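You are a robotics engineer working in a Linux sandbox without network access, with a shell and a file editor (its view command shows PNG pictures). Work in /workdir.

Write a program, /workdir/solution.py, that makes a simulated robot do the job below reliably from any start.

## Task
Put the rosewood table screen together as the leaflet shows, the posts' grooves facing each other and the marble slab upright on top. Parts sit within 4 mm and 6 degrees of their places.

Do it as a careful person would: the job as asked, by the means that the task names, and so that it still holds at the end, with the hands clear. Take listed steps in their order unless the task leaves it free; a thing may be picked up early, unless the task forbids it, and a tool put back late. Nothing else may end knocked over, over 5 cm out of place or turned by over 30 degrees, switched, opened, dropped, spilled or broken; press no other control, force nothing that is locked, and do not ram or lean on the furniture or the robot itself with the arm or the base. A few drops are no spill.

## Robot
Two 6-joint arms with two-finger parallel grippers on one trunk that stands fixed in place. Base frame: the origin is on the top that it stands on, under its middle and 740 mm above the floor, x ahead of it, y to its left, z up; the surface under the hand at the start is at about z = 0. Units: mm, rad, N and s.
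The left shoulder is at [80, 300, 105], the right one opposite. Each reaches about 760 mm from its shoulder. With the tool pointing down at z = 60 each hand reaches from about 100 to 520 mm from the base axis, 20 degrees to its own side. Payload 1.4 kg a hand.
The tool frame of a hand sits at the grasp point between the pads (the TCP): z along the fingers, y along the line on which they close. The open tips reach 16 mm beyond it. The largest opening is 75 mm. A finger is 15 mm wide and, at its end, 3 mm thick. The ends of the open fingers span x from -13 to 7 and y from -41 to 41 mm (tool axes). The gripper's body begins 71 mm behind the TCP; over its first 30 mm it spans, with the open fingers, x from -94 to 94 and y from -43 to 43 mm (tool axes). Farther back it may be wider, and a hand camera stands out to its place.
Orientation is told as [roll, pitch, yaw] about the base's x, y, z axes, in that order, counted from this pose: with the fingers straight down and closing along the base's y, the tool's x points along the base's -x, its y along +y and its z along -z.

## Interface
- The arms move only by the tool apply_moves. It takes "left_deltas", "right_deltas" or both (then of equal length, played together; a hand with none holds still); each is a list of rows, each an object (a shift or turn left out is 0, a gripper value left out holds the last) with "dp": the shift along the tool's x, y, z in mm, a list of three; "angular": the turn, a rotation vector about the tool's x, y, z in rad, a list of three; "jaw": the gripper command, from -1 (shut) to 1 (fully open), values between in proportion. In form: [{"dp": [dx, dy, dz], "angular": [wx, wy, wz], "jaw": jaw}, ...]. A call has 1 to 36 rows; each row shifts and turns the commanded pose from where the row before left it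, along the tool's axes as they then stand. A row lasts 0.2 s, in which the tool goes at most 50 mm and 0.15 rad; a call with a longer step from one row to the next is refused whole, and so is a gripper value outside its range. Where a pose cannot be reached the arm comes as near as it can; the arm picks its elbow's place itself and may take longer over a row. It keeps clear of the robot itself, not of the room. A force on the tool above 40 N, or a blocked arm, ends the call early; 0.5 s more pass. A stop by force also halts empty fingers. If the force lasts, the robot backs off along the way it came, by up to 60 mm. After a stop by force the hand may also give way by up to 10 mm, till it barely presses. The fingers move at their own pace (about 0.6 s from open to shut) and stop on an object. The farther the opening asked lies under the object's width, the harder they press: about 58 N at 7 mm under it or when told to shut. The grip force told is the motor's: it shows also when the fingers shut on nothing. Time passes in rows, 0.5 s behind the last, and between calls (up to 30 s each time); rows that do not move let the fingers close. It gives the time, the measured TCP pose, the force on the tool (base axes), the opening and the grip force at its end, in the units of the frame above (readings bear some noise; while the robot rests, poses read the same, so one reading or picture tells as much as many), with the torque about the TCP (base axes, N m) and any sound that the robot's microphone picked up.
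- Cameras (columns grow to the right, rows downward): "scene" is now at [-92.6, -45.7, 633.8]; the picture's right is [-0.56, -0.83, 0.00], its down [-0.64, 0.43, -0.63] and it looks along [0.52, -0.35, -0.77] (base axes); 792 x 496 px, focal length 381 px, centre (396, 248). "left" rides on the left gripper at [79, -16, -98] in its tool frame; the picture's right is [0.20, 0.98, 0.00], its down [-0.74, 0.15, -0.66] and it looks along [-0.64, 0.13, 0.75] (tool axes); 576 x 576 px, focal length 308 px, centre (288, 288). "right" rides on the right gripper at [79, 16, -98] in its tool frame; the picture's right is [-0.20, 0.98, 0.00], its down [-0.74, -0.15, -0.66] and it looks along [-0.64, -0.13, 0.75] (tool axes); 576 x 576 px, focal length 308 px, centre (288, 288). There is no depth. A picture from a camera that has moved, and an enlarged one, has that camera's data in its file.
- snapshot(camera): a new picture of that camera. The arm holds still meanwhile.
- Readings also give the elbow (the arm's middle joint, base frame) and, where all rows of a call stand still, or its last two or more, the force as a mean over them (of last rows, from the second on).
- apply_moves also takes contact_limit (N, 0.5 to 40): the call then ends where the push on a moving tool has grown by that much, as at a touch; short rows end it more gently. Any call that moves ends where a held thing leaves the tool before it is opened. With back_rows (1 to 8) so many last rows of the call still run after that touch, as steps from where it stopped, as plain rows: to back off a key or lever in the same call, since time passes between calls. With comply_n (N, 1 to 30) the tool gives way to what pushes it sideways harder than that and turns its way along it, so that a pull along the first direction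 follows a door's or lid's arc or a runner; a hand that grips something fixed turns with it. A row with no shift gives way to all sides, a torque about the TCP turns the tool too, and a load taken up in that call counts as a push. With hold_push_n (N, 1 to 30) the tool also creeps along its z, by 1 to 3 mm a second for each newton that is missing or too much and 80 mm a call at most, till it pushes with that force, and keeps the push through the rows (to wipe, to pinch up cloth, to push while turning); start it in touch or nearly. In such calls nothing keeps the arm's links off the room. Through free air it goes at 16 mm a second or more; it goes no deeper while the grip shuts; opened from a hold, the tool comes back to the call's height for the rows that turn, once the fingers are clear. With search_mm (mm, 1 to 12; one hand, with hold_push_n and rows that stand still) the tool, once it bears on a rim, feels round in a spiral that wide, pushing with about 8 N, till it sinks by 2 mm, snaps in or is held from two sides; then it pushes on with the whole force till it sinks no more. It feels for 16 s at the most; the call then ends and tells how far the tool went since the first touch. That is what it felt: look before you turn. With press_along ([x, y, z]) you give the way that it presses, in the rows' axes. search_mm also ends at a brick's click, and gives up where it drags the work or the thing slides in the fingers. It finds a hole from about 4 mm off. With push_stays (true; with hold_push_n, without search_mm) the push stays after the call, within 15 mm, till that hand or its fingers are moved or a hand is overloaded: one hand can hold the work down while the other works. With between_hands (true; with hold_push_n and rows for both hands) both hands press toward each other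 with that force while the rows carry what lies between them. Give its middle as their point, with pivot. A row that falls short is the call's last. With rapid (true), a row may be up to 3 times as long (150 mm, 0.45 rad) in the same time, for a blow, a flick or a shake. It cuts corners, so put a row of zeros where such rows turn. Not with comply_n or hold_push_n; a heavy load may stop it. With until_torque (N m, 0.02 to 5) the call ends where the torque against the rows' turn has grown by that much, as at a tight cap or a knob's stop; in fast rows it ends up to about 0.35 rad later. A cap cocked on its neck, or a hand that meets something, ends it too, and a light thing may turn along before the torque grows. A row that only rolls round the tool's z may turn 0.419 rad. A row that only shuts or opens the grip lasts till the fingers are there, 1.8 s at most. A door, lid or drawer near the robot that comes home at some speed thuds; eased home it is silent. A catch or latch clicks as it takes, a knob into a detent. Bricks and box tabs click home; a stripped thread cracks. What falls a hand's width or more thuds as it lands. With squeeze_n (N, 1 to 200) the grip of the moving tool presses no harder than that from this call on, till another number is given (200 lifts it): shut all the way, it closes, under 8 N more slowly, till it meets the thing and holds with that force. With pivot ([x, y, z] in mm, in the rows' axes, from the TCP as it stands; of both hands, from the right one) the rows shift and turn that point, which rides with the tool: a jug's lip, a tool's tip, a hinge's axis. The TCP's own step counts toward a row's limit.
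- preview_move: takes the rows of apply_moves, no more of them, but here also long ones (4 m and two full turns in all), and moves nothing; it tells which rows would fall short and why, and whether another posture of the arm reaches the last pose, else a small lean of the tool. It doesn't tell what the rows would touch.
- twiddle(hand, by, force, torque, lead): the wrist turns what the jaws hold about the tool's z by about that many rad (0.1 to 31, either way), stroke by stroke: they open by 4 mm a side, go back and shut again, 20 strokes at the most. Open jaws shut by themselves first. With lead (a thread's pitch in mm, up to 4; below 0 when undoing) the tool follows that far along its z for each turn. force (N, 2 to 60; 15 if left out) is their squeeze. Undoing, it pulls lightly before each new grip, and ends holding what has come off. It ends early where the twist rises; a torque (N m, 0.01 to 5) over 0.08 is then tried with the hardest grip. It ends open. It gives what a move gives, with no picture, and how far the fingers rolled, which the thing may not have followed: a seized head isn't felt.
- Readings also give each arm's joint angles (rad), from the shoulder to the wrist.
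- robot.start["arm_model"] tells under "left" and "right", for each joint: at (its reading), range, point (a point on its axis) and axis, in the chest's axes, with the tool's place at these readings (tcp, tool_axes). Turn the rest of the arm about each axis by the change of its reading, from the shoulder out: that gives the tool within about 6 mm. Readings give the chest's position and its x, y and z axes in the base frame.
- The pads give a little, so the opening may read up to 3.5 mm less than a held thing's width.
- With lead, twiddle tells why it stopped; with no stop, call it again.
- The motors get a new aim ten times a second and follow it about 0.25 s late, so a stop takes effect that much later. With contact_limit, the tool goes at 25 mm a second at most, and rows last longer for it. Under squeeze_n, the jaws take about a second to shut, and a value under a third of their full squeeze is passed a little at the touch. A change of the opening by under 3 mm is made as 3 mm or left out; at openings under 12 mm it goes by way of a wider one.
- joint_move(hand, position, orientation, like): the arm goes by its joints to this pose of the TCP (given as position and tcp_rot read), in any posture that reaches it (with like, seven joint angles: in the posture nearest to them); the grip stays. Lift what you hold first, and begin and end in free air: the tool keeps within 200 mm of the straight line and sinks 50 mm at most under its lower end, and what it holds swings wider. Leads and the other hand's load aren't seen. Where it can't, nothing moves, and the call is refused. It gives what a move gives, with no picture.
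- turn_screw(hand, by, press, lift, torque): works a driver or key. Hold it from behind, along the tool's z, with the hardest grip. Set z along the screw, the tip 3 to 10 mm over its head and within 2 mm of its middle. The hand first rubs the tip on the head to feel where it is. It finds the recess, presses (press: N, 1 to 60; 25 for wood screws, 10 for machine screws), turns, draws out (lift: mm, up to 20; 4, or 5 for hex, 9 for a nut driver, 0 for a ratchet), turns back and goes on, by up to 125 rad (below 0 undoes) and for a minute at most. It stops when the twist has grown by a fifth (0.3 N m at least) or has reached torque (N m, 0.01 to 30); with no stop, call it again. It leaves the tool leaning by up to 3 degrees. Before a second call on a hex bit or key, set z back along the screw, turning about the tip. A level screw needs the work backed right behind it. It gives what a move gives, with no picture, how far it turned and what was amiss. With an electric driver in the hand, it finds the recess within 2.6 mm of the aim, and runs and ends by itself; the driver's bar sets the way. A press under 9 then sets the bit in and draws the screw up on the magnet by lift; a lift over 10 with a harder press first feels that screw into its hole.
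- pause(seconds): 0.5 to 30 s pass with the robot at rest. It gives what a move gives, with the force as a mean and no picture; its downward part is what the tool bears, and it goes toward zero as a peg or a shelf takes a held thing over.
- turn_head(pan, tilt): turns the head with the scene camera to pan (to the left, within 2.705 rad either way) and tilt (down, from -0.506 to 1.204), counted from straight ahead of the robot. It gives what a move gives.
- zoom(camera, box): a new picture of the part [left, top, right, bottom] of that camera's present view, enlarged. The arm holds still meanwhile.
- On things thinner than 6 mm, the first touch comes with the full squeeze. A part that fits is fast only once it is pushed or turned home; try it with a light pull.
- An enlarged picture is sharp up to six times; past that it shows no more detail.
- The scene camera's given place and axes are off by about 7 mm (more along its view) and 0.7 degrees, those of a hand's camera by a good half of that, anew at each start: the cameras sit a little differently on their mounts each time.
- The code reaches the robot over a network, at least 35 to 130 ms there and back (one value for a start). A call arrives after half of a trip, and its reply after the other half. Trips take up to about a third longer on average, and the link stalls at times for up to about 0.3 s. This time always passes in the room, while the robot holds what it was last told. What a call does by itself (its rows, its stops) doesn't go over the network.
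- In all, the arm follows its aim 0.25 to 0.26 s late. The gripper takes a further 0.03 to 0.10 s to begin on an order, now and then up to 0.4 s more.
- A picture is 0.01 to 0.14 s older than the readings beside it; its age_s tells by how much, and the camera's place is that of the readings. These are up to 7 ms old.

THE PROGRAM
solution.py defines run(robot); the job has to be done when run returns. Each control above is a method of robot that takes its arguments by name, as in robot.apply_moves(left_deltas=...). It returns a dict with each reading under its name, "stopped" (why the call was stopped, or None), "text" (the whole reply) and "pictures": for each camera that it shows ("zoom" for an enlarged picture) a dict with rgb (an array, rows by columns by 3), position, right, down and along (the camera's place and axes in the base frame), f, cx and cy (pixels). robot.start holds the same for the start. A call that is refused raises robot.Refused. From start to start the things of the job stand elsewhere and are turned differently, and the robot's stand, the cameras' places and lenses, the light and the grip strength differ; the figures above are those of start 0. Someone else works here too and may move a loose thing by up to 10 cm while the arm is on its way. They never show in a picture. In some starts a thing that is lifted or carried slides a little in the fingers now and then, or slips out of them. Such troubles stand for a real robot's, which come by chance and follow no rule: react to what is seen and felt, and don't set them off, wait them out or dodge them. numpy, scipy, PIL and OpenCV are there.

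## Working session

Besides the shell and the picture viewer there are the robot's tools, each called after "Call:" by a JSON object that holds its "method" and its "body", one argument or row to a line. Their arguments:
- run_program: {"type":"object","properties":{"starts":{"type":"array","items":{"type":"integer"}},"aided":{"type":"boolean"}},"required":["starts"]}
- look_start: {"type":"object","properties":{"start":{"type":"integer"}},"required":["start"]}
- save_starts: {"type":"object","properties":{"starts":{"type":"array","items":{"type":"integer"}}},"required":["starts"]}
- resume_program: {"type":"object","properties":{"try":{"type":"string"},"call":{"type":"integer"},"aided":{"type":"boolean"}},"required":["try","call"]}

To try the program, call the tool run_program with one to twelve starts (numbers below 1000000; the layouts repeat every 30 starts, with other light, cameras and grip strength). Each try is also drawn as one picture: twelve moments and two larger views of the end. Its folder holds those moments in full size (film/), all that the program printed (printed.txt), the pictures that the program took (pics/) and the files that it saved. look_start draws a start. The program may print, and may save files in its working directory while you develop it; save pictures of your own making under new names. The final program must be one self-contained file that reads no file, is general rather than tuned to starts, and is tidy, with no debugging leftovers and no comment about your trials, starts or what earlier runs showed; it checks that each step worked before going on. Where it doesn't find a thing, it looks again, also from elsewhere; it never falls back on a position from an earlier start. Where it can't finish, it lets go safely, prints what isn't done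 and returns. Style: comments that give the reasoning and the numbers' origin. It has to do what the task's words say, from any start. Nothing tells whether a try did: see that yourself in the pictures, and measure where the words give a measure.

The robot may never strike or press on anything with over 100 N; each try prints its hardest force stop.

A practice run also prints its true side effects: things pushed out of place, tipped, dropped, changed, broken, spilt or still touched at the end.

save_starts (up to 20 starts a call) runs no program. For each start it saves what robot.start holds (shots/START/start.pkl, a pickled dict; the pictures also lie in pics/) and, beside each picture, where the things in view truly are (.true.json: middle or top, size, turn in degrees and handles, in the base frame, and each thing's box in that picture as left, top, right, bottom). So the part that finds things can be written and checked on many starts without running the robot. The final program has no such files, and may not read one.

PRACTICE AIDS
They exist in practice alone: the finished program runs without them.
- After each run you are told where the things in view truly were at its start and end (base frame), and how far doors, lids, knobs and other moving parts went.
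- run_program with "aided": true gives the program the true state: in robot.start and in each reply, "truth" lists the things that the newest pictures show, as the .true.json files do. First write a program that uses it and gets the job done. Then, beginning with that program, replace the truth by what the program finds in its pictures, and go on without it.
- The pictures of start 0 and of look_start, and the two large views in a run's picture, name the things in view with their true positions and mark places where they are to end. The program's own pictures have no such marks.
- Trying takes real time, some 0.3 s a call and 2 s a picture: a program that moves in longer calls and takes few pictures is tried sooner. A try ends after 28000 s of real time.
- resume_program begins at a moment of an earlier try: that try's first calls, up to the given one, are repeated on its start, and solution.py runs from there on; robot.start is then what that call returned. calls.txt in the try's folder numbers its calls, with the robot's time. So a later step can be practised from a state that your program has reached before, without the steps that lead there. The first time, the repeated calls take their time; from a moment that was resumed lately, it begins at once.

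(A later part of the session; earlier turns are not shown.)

```bash
cd /workdir; sed -n 290,560p src/g_plan.py
```

```text
        return [name for name in self.scene if kind_of(name) == kind_of(seat) and name not in self.assembly]

    def gone_by(self, seat):
        """The things that will have left their present places by this seat's turn."""
        return frozenset(name for name in self.scene if kind_of(name) in ORDER[:ORDER.index(kind_of(seat))])

    def picks(self, name, gone=frozenset()):
        """{key: (cost, tool pose)} for taking a thing from where it is."""
        if (name, gone) in self.known_picks:
            return self.known_picks[name, gone]
        found = self.known_picks[name, gone] = {}
        leans = np.array(LEANS.get(kind_of(name), [0]) if name not in self.assembly else [0])
        for side, (number, grasp) in itertools.product(SIDES, enumerate(GRASPS[kind_of(name)])):
            space, key = self.space(side, gone | {name}), (side, number)
            hand = self.scene[name] @ grasp.pose
            pads = shift(*(hand @ shift(z=10))[:3, 3]) @ turn(Z, np.arctan2(hand[1, 1], hand[0, 1]) - np.pi / 2)
            raised = shift(z=(grasp.opening / 2 + 4) * np.abs(leans) * DEG)    # the lower finger keeps its height
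            hands = raised @ pads @ turn(X, leans * DEG) @ inverse(pads) @ hand
            costs = space.strain(hands, LIFT_OUT + 12, SLACK_NOW) + np.abs(leans) / 2
            costs += 4 * sum(tried[:2] == (name, side) and tried[2] is grasp for tried in self.failed)
            for cost, hand in cheapest(zip(costs, hands)):
                if cost < found.get(key, NO_MOVE)[0]:
                    cost += space.tightness(side, grasp, hand)
                    if cost < found.get(key, NO_MOVE)[0]:
                        found[key] = cost, hand
        return found

    def rest_of(self, name):
        """How a thing can be set down on the table for a new grip; None if it cannot."""
        kind, pose = kind_of(name), self.scene[name]
        if kind not in RESTS or name in self.standing.values():
            return None
        # A post stays on the side it lies on: the fingers cannot get under it to roll it.
        return shift(*-(pose @ [*shape_of(name).centre, 1])[:2]) @ pose if kind == 'post' else RESTS[kind][0]

    def table_keys(self, name):
        """The ways to hold a thing that keep the hand off the table when it rests there."""
        rest = self.rest_of(name)
        return [(side, number) for side in SIDES for number, grasp in enumerate(GRASPS[kind_of(name)])
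                if rest is not None and apply(rest @ grasp.pose, open_skin(side, grasp))[:, 2].min() > TIGHT]

    def beginnings(self, name, gone):
        """{key: rough cost} of getting a thing into the hand, at once or with a new grip."""
        costs = {key: cost for key, (cost, _) in self.picks(name, gone).items()}
        extra = EXTRA_MOVE * (2.0 if kind_of(name) == 'bracket' else 1.2)    # a standing bracket may topple
        return {**{key: extra + min(costs.values(), default=np.inf) for key in self.table_keys(name)}, **costs}

    def holds(self, seat, pose, present, stands, keys, least):
        """{key: (cost for each pose of the stand, drop)} for holding a part at a pose on the stand."""
        kind, frame, found = kind_of(seat), frame_of(present), {}
        for side, number in keys:
            grasp, space = GRASPS[kind][number], self.space(side, self.assembly | self.gone_by(seat) | self.low)
            # Between the posts the hand cannot always follow a panel or rail right down.
            for drop in range(0, 37 if kind in ('panel', 'rail') else 1, 4) if grasp.square else ():
                end = shift(z=drop) @ pose
                tight = frame.tightness(side, grasp, end @ grasp.pose)
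                if np.isfinite(tight):
                    cost = space.reach(grasp, stands @ end, TRAVEL[kind] + HOVER + 14 - drop, least, 100 * least)
                    found[side, number] = cost + tight + drop / 6, drop
                    break
        return found

    def endings(self, seat, present, stands, keys, least):
        """Options (cost for each pose of the stand, key, pose on the stand, drop) for a seat."""
        kind = kind_of(seat)
        poses = [(SEATS[seat] @ symmetry, 0.0) for symmetry in SYMMETRIES[kind]]
        if kind == 'post' and seat not in self.standing:
            # A hand that has raised a post is on its groove's side, where the other post may be.
            # The tenon is square, so the post can be set in facing away and turned afterwards.
            tops = [(side, n) for side in SIDES for n, grasp in enumerate(GRASPS[kind]) if grasp.pose[2, 3] > 105]
            right = self.holds(seat, SEATS[seat], present, stands, tops, least)
            for wrong in SEATS[seat] @ turn(Z, np.array([90, -90, 180]) * DEG):
                twists = [cost + right[key][0] for key, (cost, _) in
                          self.holds(seat, wrong, present, stands, right, least).items()]
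                if twists:
                    poses.append((wrong, EXTRA_MOVE + np.min(twists, 0)))
        return [(cost + extra, key, pose, drop) for pose, extra in poses
                for key, (cost, drop) in self.holds(seat, pose, present, stands, keys, least).items()]

    def ways_out(self, name, key):
        """The ways into free air from a pick, for the open hand and the laden one; None if blocked."""
        if (name, key) not in self.known_ways:
            side, grasp, hand = key[0], GRASPS[kind_of(name)][key[1]], self.picks(name)[key][1]
            lifted = entry_of(name, hand @ inverse(grasp.pose), name in self.standing.values()) @ grasp.pose
            self.known_ways[name, key] = free_ways(
                (self.space(side), hand, open_skin(side, grasp)),
                (self.space(side, frozenset([name])), lifted, laden_skin(side, grasp, name)))
        return self.known_ways[name, key]

    def takeable(self, name, options, count):
        """The first few options (cost, key, ...) whose picks have a way out."""
        return itertools.islice((option for option in options if self.ways_out(name, option[1])), count)

    def first_passable(self, name, options, seat, helps=bool):
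        """(cost, move) for the cheapest of the options (cost, key, goal, drop) that has free ways."""
        for cost, key, goal, drop in self.takeable(name, cheapest(options), 16):
            side, grasp, hand = key[0], GRASPS[kind_of(name)][key[1]], self.picks(name)[key][1]
            during, laden = self.space(side, frozenset([name])), laden_skin(side, grasp, name)
            after = self.room.space(side, bodies_of({**self.scene, name: goal}))
            entry = entry_of(name, goal, bool(seat)) @ grasp.pose
            ways_in = free_ways((during, entry, laden),
                                (after, shift(z=drop) @ goal @ grasp.pose, open_skin(side, grasp)))
            if ways_in:
                move = Move(name, side, grasp, hand, goal, seat, drop, self.ways_out(name, key) + ways_in)
                lifted = entry_of(name, hand @ inverse(grasp.pose), name in self.standing.values()) @ grasp.pose
                start, end = (during.arm.joints(shift(*way[-1]) @ at) for way, at in zip(move.ways[1:3], (lifted, entry)))
                if during.route(start, end, laden[::5], 12.0) and helps(move):
                    return cost, move
        return NO_MOVE

    def is_free(self, name, poses, margin, without=frozenset()):
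        """Whether the table is free for a thing at each of these poses."""
        skin = apply(poses, shape_of(name).skin[::5])
        return (self.space(None, without | {name}).clear(skin, margin, table=False)
                & inside(self.room.top, skin[:, ::5]).all(1))

    def at_table(self, name, key, poses):
        space = self.space(key[0], frozenset([name]))
        return space.reach(GRASPS[kind_of(name)][key[1]], poses, LIFT_OUT + 12, SLACK_LATER, 14.0)

    def lay(self, name, poses, then, helps=bool):
        """(cost, move) that sets a thing down at one of the poses; `then` is what follows on each."""
        poses, then, options = poses[np.isfinite(then)], then[np.isfinite(then)], []
        keys = set(self.table_keys(name))
        picks = [(cost, key) for key, (cost, _) in self.picks(name).items() if key in keys]
        # Beside the best spot another good one is offered, as a spot may turn out to be walled in.
        random = np.random.default_rng(len(self.failed))
        for cost, key in picks if len(poses) else ():
            costs = cost + self.at_table(name, key, poses) + then
            other = (costs + random.uniform(0, 4, len(poses))).argmin()
            options += [(costs[k], key, poses[k], 0) for k in {costs.argmin(), other}]
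        return self.first_passable(name, options, None, helps)

    def relay(self, name, worth, future, helps=bool):
        """(cost, move) that sets a thing down where it can be taken with a better grip.

        `worth` tells for each key what the rest costs; `future` is the planner for that time.
        """
        wanted = cheapest((worth.get(key, np.inf), key) for key in self.table_keys(name))[:12]
        if not wanted:
            return NO_MOVE
        poses = self.room.spots(30) @ self.rest_of(name)
        poses = poses[self.is_free(name, poses, 25.0) & future.is_free(name, poses, 25.0)]
        then = np.min([cost + future.at_table(name, key, poses) for cost, key in wanted], 0)
        far = np.linalg.norm(poses[:, :3, 3] - self.scene[name][:3, 3], axis=1)
        return self.lay(name, poses, EXTRA_MOVE + then + far / 150, helps)

    def options_for(self, seat, present):
        """Options (cost, key, goal, drop) for a seat with the stand where it is, and the best for each key."""
        stand, names = self.scene['stand'], self.parts_for(seat)
        keys = {key for name in names for key in [*self.picks(name), *self.table_keys(name)]}
        options = cheapest((cost[0], key, stand @ pose, drop) for cost, key, pose, drop in
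                           self.endings(seat, present, stand[None], sorted(keys), SLACK_NOW))
        return options, {key: cost for cost, key, _, _ in reversed(options)}

    def set_in(self, name, seat, options):
        """(cost, move) that takes a part straight to a seat by one of these options."""
        picks = self.picks(name)
        return self.first_passable(name, [(picks[key][0] + cost, key, *more)
                                          for cost, key, *more in options if key in picks], seat)

    def part_move(self):
        """The best move that brings a next part toward its seat with the stand where it is, or None."""
        tasks, seats = [], self.next_seats
        if not self.standing:
            # The bare stand is the same after half a turn; the order of its two seats matters.
            seats = [seats[self.outlook(self.scene['stand'] @ BOTH_WAYS, SLACK_NOW + 0.02).argmin()]]
        for seat in seats:
            options, worth = self.options_for(seat, [other for other in self.standing if other != seat])
            tasks += [(options[0][0], name, seat, options, worth) for name in self.parts_for(seat) if options]
        best = NO_MOVE
        for least, name, seat, options, _ in cheapest(tasks):
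            if least < best[0]:
                best = min(best, self.set_in(name, seat, options), key=lambda found: found[0])
        for least, name, seat, options, worth in cheapest(tasks):
            if least + 1.5 * EXTRA_MOVE < best[0]:
                cost, move = self.relay(name, worth, self,
                                        lambda move: self.moved(name, move.goal).set_in(name, seat, options)[1])
                if cost + 0.5 * EXTRA_MOVE < best[0]:
                    return move
        return best[1]

    def outlook(self, stands, least):
        """Cost of the rest of the job for each pose of the stand."""
        total, can_go_on, present = 0, False, list(self.filled)
        for seat in self.to_fill:
            starts = [self.beginnings(name, self.gone_by(seat)) for name in self.parts_for(seat)]
            options = self.endings(seat, present, stands, sorted({key for start in starts for key in start}), least)
            # Any of the loose parts may be the one that is left for this seat.
            cost = np.mean([np.min([np.full(len(stands), OUT_OF_REACH)] + [start[key] + cost for cost, key, _, _ in options
                                                                          if key in start], 0) for start in starts], 0)
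            total, present = total + cost, present + [seat]
            can_go_on |= (cost < OUT_OF_REACH) & (seat in self.next_seats[:4 if self.standing else 1])
        return np.where(can_go_on, total, np.inf)

    def better_places(self, go_on_here):
        """Poses for the stand that are worth the move, their costs, and the things that lie there."""
        here, stands = self.scene['stand'], self.room.spots(20)
        stands = stands[self.is_free('stand', stands, 14.0, self.assembly | self.low)]
        skin = apply(stands, SHAPES['stand'].skin[::5])
        blocks = {name: ~Space(prisms_of([(shape_of(name), self.scene[name])])).clear(skin, 14.0, table=False)
                  for name in self.low}
        offsets = inverse(here) @ stands
        effort = np.linalg.norm(offsets[:, :2, 3], axis=1) / 100 + np.abs(np.arctan2(offsets[:, 1, 0], offsets[:, 0, 0]))
        costs = self.outlook(stands, SLACK_LATER) + EXTRA_MOVE * (1 + sum(blocks.values()))
        costs += effort * (4.0 if self.standing else 0.2)
        worthwhile = costs < (self.outlook(here @ BOTH_WAYS, SLACK_NOW + 0.02).min() if go_on_here else np.inf)
        order = np.argsort(costs)[:worthwhile.sum()]
        return stands[order], costs[order], [[name for name in blocks if blocks[name][k]] for k in order]

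    def lift_stand(self, goal):
        """The first move that carries the bare stand to the goal, or None."""
        goals = goal @ BOTH_WAYS
        worth = {key: self.at_table('stand', key, goals).min() for key in self.table_keys('stand')}
        return self.lay('stand', goals, np.zeros(2))[1] or self.relay(
            'stand', worth, self, lambda move: self.moved('stand', move.goal).lay('stand', goals, np.zeros(2))[1])[1]

    def drag_stand(self, goal):
        """The first of at most three moves that drag the stand with its parts to the goal, or None."""
        start, frame = self.scene['stand'], Space(prisms_of(bodies_of({seat: SEATS[seat] for seat in self.standing})))
        way = np.concatenate([start[None], straight(start, goal, 10, 0.05)])
        if not self.is_free('stand', way[2:], 4.0, self.assembly).all():
            return None
        legs = [(self.space(side, self.assembly).reach(grasp, way, 20.0, SLACK_NOW + 0.03, 8.0)
                 + frame.tightness(side, grasp, grasp.pose), side, grasp) for side in SIDES for grasp in DRAG_GRASPS]
        at, first = 0, None
        for _ in range(3):
            ends = [at + np.isinf(np.append(costs[at:], np.inf)).argmax() - 1 for costs, _, _ in legs]
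            best = max(range(len(legs)), key=lambda k: (ends[k], -legs[k][0][at:ends[k] + 1].max(initial=0)))
            if ends[best] <= at:
                return None
            at, (_, side, grasp) = ends[best], legs[best]
            first = first or Move('stand', side, grasp, start @ grasp.pose, way[at], None, 0)
            if at == len(way) - 1:
                ways = free_ways(*((state.space(first.side), state.scene['stand'] @ first.grasp.pose, open_skin(*first[1:3]))
                                   for state in (self, self.moved('stand', first.goal))))
                return ways and first._replace(ways=[ways[0], None, None, ways[1]])
        return None

    def next_move(self, may_move_stand):
        """The best move now, or None.  Once it bears a part the stand is moved only if it has to be."""
        move = self.part_move()
        if move and (self.standing or not may_move_stand):
            return move
        tried = []
        for goal, _, in_the_way in zip(*self.better_places(bool(move))):
            if len(tried) > 25:
                break
            if any(far < 25 and angle < 0.2 for far, angle in (gap(goal, other) for other in tried)):
                continue
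            tried.append(goal)
            future = self.moved('stand', goal)
            if in_the_way:
                seat = next(seat for seat in self.to_fill if kind_of(seat) == kind_of(in_the_way[0]))
                first = self.relay(in_the_way[0], future.options_for(seat, list(self.filled))[1], future)[1]
            else:
                first = self.drag_stand(goal) if self.standing else self.lift_stand(goal)
            if first and (in_the_way or future.part_move()):
                return first
        return move
```

```bash
cd /workdir; cat src/j_job.py
```

```text
# ---------------------------------------------------------------------------------------------
# The job
# ---------------------------------------------------------------------------------------------

PRACTICE_VIEWS = 6
PUSH = 2.5             # N; enough to overcome the joints' friction and slide down a chamfer
# Where a part that has landed on a rim is tried, and how widely it is rubbed there: (x, y, radius).
# A chamfer catches it from 1.5 mm off.  For a bar, x is the way that frees it from a post's top.
PEG_TRIES = ((0, 0, 1.6), (0, 0, 2.4), (0, 0, 3.2), (-3.5, 0, 2.4), (1.5, 3.5, 2.4), (1.5, -3.5, 2.4),
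             (-2.5, 4.5, 2.4), (-2.5, -4.5, 2.4), (4.5, 0, 2.4), (-6.5, 0, 2.4))
BAR_TRIES = ((0, 0, 3), (1.5, 2.5, 3), (1.5, -2.5, 3), (4, 0, 4), (2, 5, 3), (2, -5, 3), (6.5, 0, 5), (9, 0, 5))
# A bar has under 1 mm of play lengthwise, so it goes in one end first: slanted, and moved aside
# so that the shoulder is clear of the post while the tenon is still over the groove.
SLANT, ASIDE = 3.5 * DEG, 2.2
LEAN = spread([0.15, 0.15, 0.05], np.array([0.7, 0.7, 1.2]))    # of a post in its mortise
# Of the 4 mm and 6 degrees that the task allows, the rest is for the error of measuring.
SEATED, TRUE, SQUARE = 3.5, 2.5, 4.5 * DEG    # the slab is set true twice before less will do
MOST_STEPS, MOST_TROUBLES = 45, 12

# A place for a part: its pose in the parent's frame, how far above that it is let go, and the
# ways from there into free air for the laden hand and for the open one.
Spot = namedtuple('Spot', 'parent pose drop laden_way open_way')
# A stretch of the way down: poses of the hand, the leading point in the tool frame, how far that
# point may be left above its goal, and the (shift, sways) to be tried if it is left higher.
Stage = namedtuple('Stage', 'way point allowed tries')


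class Job:
    def __init__(self, robot):
        self.robot, self.belief = robot, Belief()
        self.arms = {side: Arm(robot, self.belief, side) for side in SIDES}
        self.eyes = Eyes(robot, self.belief, self.arms)
        self.room = self.working = None
        self.practised, self.failed = set(), []
        self.steps = self.stand_moves = self.truings = self.troubles = 0

    # ----- Getting about

    def space(self, side):
        return self.room.space(side, bodies_of(self.belief.scene()))

    def skin(self, side):
        """The hand as it is now, with what it holds."""
        held = [apply(self.belief.local[name], shape_of(name).skin) for name in self.belief.family(side)[1:]]
        return np.vstack([hand_skin(side, round(self.arms[side].opening())), *held])

    def go(self, side, q):
        for _ in range(3):
            if self.arms[side].travel(self.space(side), q, self.skin(side), (ROOMY, 12.0, 6.0)):
                return
            self.arms[side].rear()
        raise Trouble(f'the {side} arm finds no free way')

    def use(self, side):
        """Only one arm is out at a time."""
        if self.working not in (None, side):
            self.go(self.working, self.room.parked[self.working])
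        self.working = side

    def wake(self):
        """Draw both arms in, out of the head camera's way."""
        parked, reach = {}, []
        for side, arm in self.arms.items():
            start = arm.joints()
            parked[side] = np.r_[start[0], PARKED[1:]]
            reach += [apply(pose, body.corners) for q in (start, parked[side])
                      for body, pose in NOMINAL[side].bodies(q, WIDEST)]
            # Up first: the hand may start right behind the slab.
            arm.swing([start - [0, 0.3, 0, 0, 0, 0], parked[side]])
            self.eyes.mount(side)
        self.room = Room(self.belief, parked, np.vstack(reach))

    def withdraw(self):
        """From wherever the working arm is: set down what it holds, back out and draw it in."""
        if self.working is None:
            return
        side, belief = self.working, self.belief
        arm = self.arms[side]
        for name in belief.family(side)[1:]:
            if arm.opening() > 3.0:
                self.set_down(arm)
            self.eyes.forget(name)
        belief.load[side] = NO_LOAD
        if arm.squeezing:
            arm.set_opening(min(arm.opening() + 12, WIDEST))
        self.back_out(arm)
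        self.use(None)

    def set_down(self, arm):
        """Lower the hand until it or its load meets something: straight down, or else by the shoulder."""
        space, skin, drops = self.space(arm.side), self.skin(arm.side), np.arange(0, 400, 2.0)
        plumb = space.arm.joints(shift(z=-drops) @ arm.pose())
        for way in (plumb, arm.joints() + np.outer(drops / 400, [0, 1, 0, 0, 0, 0])):
            way = way[:(slack(way) > 0).argmin() or None]
            free = space.clear(apply(space.arm.tool(way), skin), 0.5)
            if not free.all():
                return arm.follow(way[:free.argmin() + 1:2])

    def back_out(self, arm):
        space, skin = self.space(arm.side), self.skin(arm.side)
        for _ in range(4):
            if space.clear(apply(arm.pose(), skin), ROOMY):
                return
            way = space.way_out(arm.pose(), skin)
            if way is not None:
                return arm.line(along(way, arm.pose()), 5.0)
            arm.rear()

    # ----- Finding things

    def take_stock(self):
        """Check what is known and find what is missing: with the head's camera, then with a hand's."""
        if self.belief.parent.get('slab') == 'stand':
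            self.belief.loosen('slab', self.eyes.freedoms('slab')[0])
            self.measure_posts('slab')
        self.eyes.review()
        self.eyes.survey()
        if 'stand' in self.belief.parent or 'holder' in self.belief.parent:
            self.room.widen(self.belief.scene())
            self.look_round()
        if self.eyes.lacking():
            raise Trouble(f"not found: {', '.join(self.eyes.lacking())}")
        self.room.widen(self.belief.scene())

    def look_round(self):
        """Look into the head camera's blind spots, beginning near the things that are known."""
        table = np.mgrid[0:600:30, -630:631:30, 5:6].reshape(3, -1).T.astype(float)
        table = table[inside(self.room.limits, table)]
        middle = self.belief.pose('stand' if 'stand' in self.belief.parent else 'holder')[:3, 3]
        worth = np.exp(-np.linalg.norm(table - middle, axis=1) / 200) * (0.1 + self.eyes.hidden(table))
        for _ in range(6):
            if not self.eyes.lacking():
                return
            options = []
            for side in SIDES:
                q = self.free_postures(side)
                merit = self.eyes.in_sight(side, q, table) @ worth
                options.append((merit.max(), side, q[np.argsort(-merit)]))
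            _, side, q = max(options, key=lambda option: option[0])
            self.peek(side, q)
            worth[self.eyes.in_sight(side, self.arms[side].joints()[None], table)[0]] *= 0.25

    def free_postures(self, side):
        """Random postures with the hand pointing down and so clear that the arm's errors do not matter."""
        random, space, found = np.random.default_rng(self.troubles), self.space(side), []
        for _ in range(15):
            q = random.uniform(JOINT_LOW + 0.2, JOINT_HIGH - 0.2, (10000, 6))
            tools = NOMINAL[side].tool(q)
            q = q[(tools[:, 2, 2] < -0.4) & (np.abs(tools[:, 2, 3] - 180) < 80)
                  & (np.abs(NOMINAL[side].joints(tools) - q).max(1) < 1e-6)]
            found.append(q[space.fits(q, hand_skin(side, WIDEST)[::9], 45.0)])
        return np.vstack(found)

    def peek(self, side, postures):
        """Look from the first of the postures that the arm can get to."""
        self.use(side)
        space = self.space(side)
        if any(self.arms[side].travel(space, q, hand_skin(side, WIDEST), (35.0, ROOMY)) for q in postures[:20]):
            self.eyes.glance(side)

    def practise(self, side):
        """Look at the stand or the holder from very different postures, to learn the arm's errors."""
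        q = self.free_postures(side)
        marks = np.array([self.belief.pose(name)[:3, 3] + 20 * UP for name in ('stand', 'holder')])
        q = q[self.eyes.in_sight(side, q, marks).any(1)]
        chosen = [WORKING_POSTURE]
        for _ in range(min(PRACTICE_VIEWS, len(q))):
            chosen.append(q[np.min([np.linalg.norm(q - other, axis=1) for other in chosen], 0).argmax()])
        del chosen[0]
        while chosen:
            here = self.arms[side].joints()
            nearest = chosen.pop(np.argmin([np.linalg.norm(here - other) for other in chosen]))
            self.peek(side, q[np.argsort(np.linalg.norm(q - nearest, axis=1))])
        self.practised.add(side)

    def must_see(self, side, names, extras=()):
        """Look with the hand's camera; what is not there, nor for the head's camera, is lost."""
        for name, seen in self.eyes.look(side, [*extras, *names]).items():
            if seen is False and name in names and not self.eyes.look('scene', [name])[name]:
                if self.belief.parent[name] != side:
                    self.eyes.forget(name)
                raise Trouble(f'the {name} is not where it was')

    # ----- Handling

    def grip(self, move, spot):
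        name, side, grasp = move[:3]
        arm, belief = self.arms[side], self.belief
        names = [spot.parent, name] if spot.parent else [name]
        on_part, way = inverse(belief.pose(name)) @ move.hand, spot.open_way

        def hand(back=0.0):
            return shift(*back * unit(way[0])) @ belief.pose(name) @ on_part

        arm.set_opening(grasp.opening)
        self.go(side, arm.joints_for(along(way, hand())[-1]))
        self.must_see(side, names)
        arm.line([*along(way, hand())[-2::-1], hand(22.0)], 10.0)
        self.must_see(side, names)
        arm.settle(hand(RUN_UP), way[0], 1.2)
        arm.line(hand())
        if np.linalg.norm(arm.miss(hand())) > 2.0:
            arm.learn(hand())
            arm.line(hand())
        arm.set_opening(0.0)
        if not holds(arm, grasp):
            raise Trouble(f'the grip on the {name} is {arm.opening():.0f} mm wide')
        belief.hand_over(name, side, grasp.pose)

    def lift(self, move, spot):
        """Take the held part straight up out of the spot, and on into free air."""
        name, side = move[:2]
        arm, belief = self.arms[side], self.belief
        belief.load[side] = WEIGHTS[kind_of(name)], belief.local[name][:3] @ [*shape_of(name).centre, 1]
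        entry = entry_of(name, belief.pose(spot.parent) @ spot.pose, spot.parent == 'stand')
        start, way = arm.pose(), belief.pose(name)[:3, Z] if spot.parent == 'holder' else UP    # it may lean there
        lifted = shift(*way * (max(entry[2, 3] - belief.pose(name)[2, 3], 0) + 3)) @ start
        arm.line([start, lifted])
        if spot.parent == 'stand' and any(self.eyes.has_risen(camera, 'stand') for camera in (side, 'scene')):
            arm.line(start)
            self.let_go(move, spot)
            raise Trouble(f'the {name} sticks in the stand')
        arm.line(along(spot.laden_way, lifted), 8.0)
        self.must_see(side, [name])

    def rub(self, arm, hand, point, hop, sways):
        """Rub a part that has stopped short, with a light push straight down.

        The `sways` are three twists about the point, in the base's axes; the first two go round
        in an ellipse.  Friction would hold the part back, so it gets to a new place by a `hop`.
        """
        here = shift(z=-arm.miss(hand, point)[2]) @ hand
        if hop:
            arm.line([shift(z=6) @ arm.pose(), shift(z=6) @ here, here])
        angles, middle = np.linspace(0, 3 * np.pi, 16), shift(*here[:3] @ [*point, 1])
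        ease = np.minimum(1, np.minimum(angles, angles[::-1]) / 1.5)
        motions = (ease * [np.cos(angles), np.sin(angles), np.sin(angles * 5 / 3)]).T @ sways
        arm.line([middle @ twist(motion) @ inverse(middle) @ here for motion in motions], CREEP, PUSH, point)

    def lower(self, arm, stages):
        """Creep down through the stages, until the part stops short and no try helps."""
        aside = np.eye(4)
        for way, point, allowed, tries in stages:
            arm.line(aside @ way)
            first, tries = aside, list(tries)
            while -arm.miss(aside @ way[-1], point)[2] > allowed:
                if not tries:
                    return
                step, sways = tries.pop(0)
                aside = shift(*step) @ first
                self.rub(arm, aside @ way[-1], point, step.any(), sways)

    def way_down(self, name, spot):
        """The hand's pose over a spot and the stages from there, as things are now believed to be."""
        belief, depth = self.belief, depth_of(name, spot)
        goal, held = belief.pose(spot.parent) @ spot.pose, belief.local[name]
        hand, (lengthwise, across, _) = goal @ inverse(held), goal[:3, :3].T
        foot = apply(inverse(hand), np.r_[goal[:2, 3], apply(goal, shape_of(name).corners)[:, 2].min()][None])[0]
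        over, none = shift(z=depth + HOVER) @ hand, np.zeros(3)
        if spot.parent is None:
            if kind_of(name) == 'bracket':
                # Its weight is near the straight edge.  Let go with a lean of 6 degrees that way it
                # falls, but so it does on the rebound from a lean of 1 degree the other way.
                hand = goal @ turn(Y, 2 * DEG) @ inverse(held)
            return shift(z=HOVER) @ hand, descent(hand, foot, 0.0)
        if spot.parent == 'holder' or name not in BARS:
            tries = [(x * lengthwise + y * across, radius * np.diag([1, 1, 0, 0, 0, 1.3 * DEG])[[0, 1, 5]])
                     for x, y, radius in PEG_TRIES]
            mouth = Stage([shift(z=depth - 5.5) @ hand], foot, 3.0, tries)
            return over, [mouth, *descent(hand, foot, depth - 5.5, tries[:3])]
        # The posts may lean a little, so the bar is lined up with the mouths of their grooves.
        ends = np.array([(inverse(goal) @ belief.pose(post) @ [POST_X - GROOVE_X, 0, POST_LENGTH, 1])[:2]
                         for post in self.posts()])
        span = ends[0] - ends[1]
        mouths = goal @ shift(*ends.mean(0), depth) @ turn(Z, np.arctan(span[1] / span[0]))
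        near = np.sign(inverse(held)[0, 0])    # the end on the camera's side goes first
        aside, rise = near * (ASIDE + max(GROOVE_X - abs(span[0]) / 2, 0)), TENON_X * SLANT
        over, first, home, second = (mouths @ shift(x, 0, z) @ turn(Y, near * SLANT) @ inverse(held) for x, z in (
            (-aside, rise + HOVER), (-aside, rise - 5), (aside, rise - 5), (aside, -rise - 5)))
        stages = [Stage(way, held[:3] @ [end * TENON_X, 0, 0, 1], 2.8,
                        [(y * across - x * end * lengthwise, np.outer([0, radius, 0], [*across, *none]))
                         for x, y, radius in BAR_TRIES]) for way, end in (([first], near), ([home, second], -near))]
        # In the grooves it can only bind, like a drawer; then it is rocked.
        rocks = [(none, size * np.array([[*across, *none], [*none, *across * DEG], [*none, *lengthwise * DEG / 2]]))
                 for size in (2.0, 3.0, 4.0)]
        stages.append(Stage([mouths @ shift(z=-18) @ inverse(held)], foot, 5.0, rocks))
        # Near the seat that would only push the posts aside.
        *high, last = descent(shift(z=spot.drop) @ hand, foot, depth - 18 - spot.drop, rocks)
        return over, [*stages, *high[:-1], high[-1]._replace(tries=()), last._replace(tries=())]

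    def posts(self):
        return [name for name in self.belief.family('stand') if kind_of(name) == 'post']

    def measure_posts(self, *names):
        """Whatever has touched the posts may have tipped or righted them."""
        for seat, post in self.progress()[0].items():
            if post in self.posts():
                self.belief.put(post, 'stand', SEATS[seat], LEAN)
        self.eyes.look('scene', [*names, *self.posts(), 'stand'])

    def put(self, move, spot):
        """Carry the held part to a spot and let it down; tells whether it went home."""
        name, side = move[:2]
        arm, belief = self.arms[side], self.belief
        names = [name, spot.parent] if spot.parent else [name]
        posts = self.posts() if spot.parent == 'stand' and kind_of(name) in BARS else []
        if posts:
            self.measure_posts()

        def entry():
            pose = entry_of(name, belief.pose(spot.parent) @ spot.pose, spot.parent == 'stand')
            return pose @ inverse(belief.local[name])

        def line_up():
            over, stages = self.way_down(name, spot)
            arm.settle(over, UP, 1.0 if spot.parent else 2.0, stages[0].point)

        self.go(side, arm.joints_for(along(spot.laden_way, entry())[-1]))
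        self.must_see(side, names, posts)
        arm.line([*along(spot.laden_way, entry())[-2::-1], shift(z=6) @ entry()], 8.0)
        if spot.parent or kind_of(name) == 'bracket':
            self.must_see(side, names, posts)
            line_up()
            # The hand's camera judges distance along its view poorly; the head's looks across it.
            self.eyes.look('scene', names)
        self.must_see(side, names, posts)
        line_up()
        self.lower(arm, self.way_down(name, spot)[1])
        # Once it is well in, it is let go even if it binds: it sinks by itself, or can be pressed later.
        height = (belief.pose(name) - belief.pose(spot.parent) @ spot.pose)[2, 3]
        return height < max(depth_of(name, spot) - (14.0 if posts else 7.5), 4.0)

    def let_go(self, move, spot):
        name, side, grasp = move[:3]
        arm, belief = self.arms[side], self.belief
        belief.load[side], end = NO_LOAD, arm.pose()
        arm.line(end)    # takes the push off
        belief.put(name, spot.parent, spot.pose, spread(0.2, 0.2))
        belief.loosen(name, 0.1 * self.eyes.freedoms(name)[0])
        arm.set_opening(grasp.opening)
        arm.line(shift(*20 * unit(spot.open_way[0])) @ end)
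        arm.line(along(spot.open_way, end), 8.0)
        self.must_see(side, [spot.parent, name] if spot.parent else [name])

    def carry(self, move, source, target):
        """Take the held part to the target; if it will not go in, back to where it came from."""
        arm, at = self.arms[move.side], source
        for spot in (target, target, source):
            try:
                if at:
                    self.lift(move, at)
                else:
                    self.back_out(arm)
                at = None
                if spot.parent in (None, *self.belief.parent):
                    at = spot
                    if self.put(move, spot):
                        break
                    print(f'The {move.name} does not go home.')
            except Trouble as trouble:
                if not holds(arm, move.grasp):
                    raise
                print(f'Trouble: {trouble}.')
                at = None
        else:
            raise Trouble(f'the {move.name} can be put nowhere')
        self.let_go(move, spot)
        if spot is source:
            raise Trouble(f'the {move.name} had to be put back')

    def true_up(self, move, target):
        """Slide the slab over its seat, which takes rail and posts along, and press it down."""
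        self.truings += 1
        stages = self.way_down('slab', target)[1]
        self.arms[move.side].line(stages[-1].way)
        self.lower(self.arms[move.side], [stages[-1]._replace(tries=stages[2].tries)])
        self.let_go(move, target)

    def drag(self, move, target):
        """Slide the stand with its parts to the target."""
        arm, belief = self.arms[move.side], self.belief
        start = belief.pose('stand')
        way = np.concatenate([start[None], straight(start, target.pose, 20, 0.1)]) @ inverse(belief.local['stand'])
        try:
            arm.line(np.concatenate([shift(z=1) @ way, way[-1:]]), 6.0)
        finally:
            pose = belief.pose('stand')
            pose = shift(*pose[:2, 3]) @ turn(Z, np.arctan2(pose[1, 0], pose[0, 0]))
            belief.put('stand', None, pose, on_table('stand', pose, 4, 3))
        self.let_go(move, target._replace(pose=pose))

    # ----- The whole

    def progress(self):
        """Which part stands in which seat, and which of these seats are done."""
        standing, filled, parts = {}, set(), self.belief.family('stand')[1:]
        for name in parts:
            pose, kind = self.belief.local[name], kind_of(name)
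            seat = min((seat for seat in SEATS if kind_of(seat) == kind), key=lambda seat: gap(SEATS[seat], pose)[0])
            standing[seat] = name
            middle, near = shift(*shape_of(name).centre), TRUE if kind == 'slab' and self.truings < 2 else SEATED
            home = any(np.less(gap(SEATS[seat] @ symmetry @ middle, pose @ middle), (near, SQUARE)).all()
                       for symmetry in SYMMETRIES[kind])
            # The slab cannot be home without the panel, the rail and the posts being so.
            if home or kind in ('post', 'panel', 'rail') and 'panel' in parts:
                filled.add(seat)
        return standing, filled

    def undone(self):
        return [seat for seat in SEATS if seat not in self.progress()[1]]

    def step(self):
        """Plan the next move from what is believed now, and make it."""
        belief, (standing, filled) = self.belief, self.progress()
        self.steps += 1
        move = Planner(self.room, belief.scene(), standing, filled, self.failed).next_move(self.stand_moves < 4)
        if move is None:
            raise Trouble('no way is found to go on')
        self.use(move.side)
        if move.side not in self.practised:
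            return self.practise(move.side)
        origin, parent = belief.parent[move.name], 'stand' if move.seat else None
        source = Spot(origin, inverse(belief.pose(origin)) @ move.hand @ inverse(move.grasp.pose), 0, *move.ways[1::-1])
        target = Spot(parent, inverse(belief.pose(parent)) @ move.goal, move.drop, *move.ways[2:])
        self.stand_moves += move.name == 'stand'
        # A grasp that has led to trouble costs more the next time.
        self.failed.append((move.name, move.side, move.grasp))
        self.grip(move, source)
        if move.name == 'stand' and standing:
            self.drag(move, target)
        elif move.name == 'slab' and origin == 'stand':
            self.true_up(move, target)
        else:
            self.carry(move, source, target)
        self.failed.pop()

    def work(self):
        """Step by step; after any trouble, and at the end, draw back and see how things stand."""
        while self.troubles < MOST_TROUBLES:
            try:
                self.withdraw()
                self.take_stock()
                if not self.undone() or self.steps >= MOST_STEPS:
                    return
                while self.undone() and self.steps < MOST_STEPS:
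                    self.step()
            except (Trouble, self.robot.Refused) as trouble:
                self.troubles += 1
                print(f'Trouble: {trouble}.')


def along(way, pose):
    """The pose moved to each corner of a way."""
    return shift(*way.T) @ pose


def depth_of(name, spot):
    """How far a part goes into a spot."""
    return {None: 0.0, 'holder': SLOT_DEPTH, 'stand': TRAVEL.get(kind_of(name))}[spot.parent]


def descent(hand, point, height, tries=()):
    """Stages from this height down to a pose of the hand, and a little beyond.

    The arm is so soft that an aim even a whole stage below a touch presses with under 10 N.
    """
    heights = np.linspace(height, -2.5, int(max(height + 2.5, 0) / 15) + 2)[1:]
    return [Stage([shift(z=z) @ hand], point, 5.0, tries) for z in heights]


def holds(arm, grasp):
    """The pads give by up to 3.5 mm."""
    return -3.5 < arm.opening() - grasp.width < 2.0


def run(robot):
    job = Job(robot)
    try:
        job.wake()
        job.work()
        job.withdraw()
    except Trouble as trouble:
        print(f'Trouble: {trouble}.')
    print(f"Not done: {', '.join(job.undone())}." if job.undone() else 'The screen is put together.')
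```

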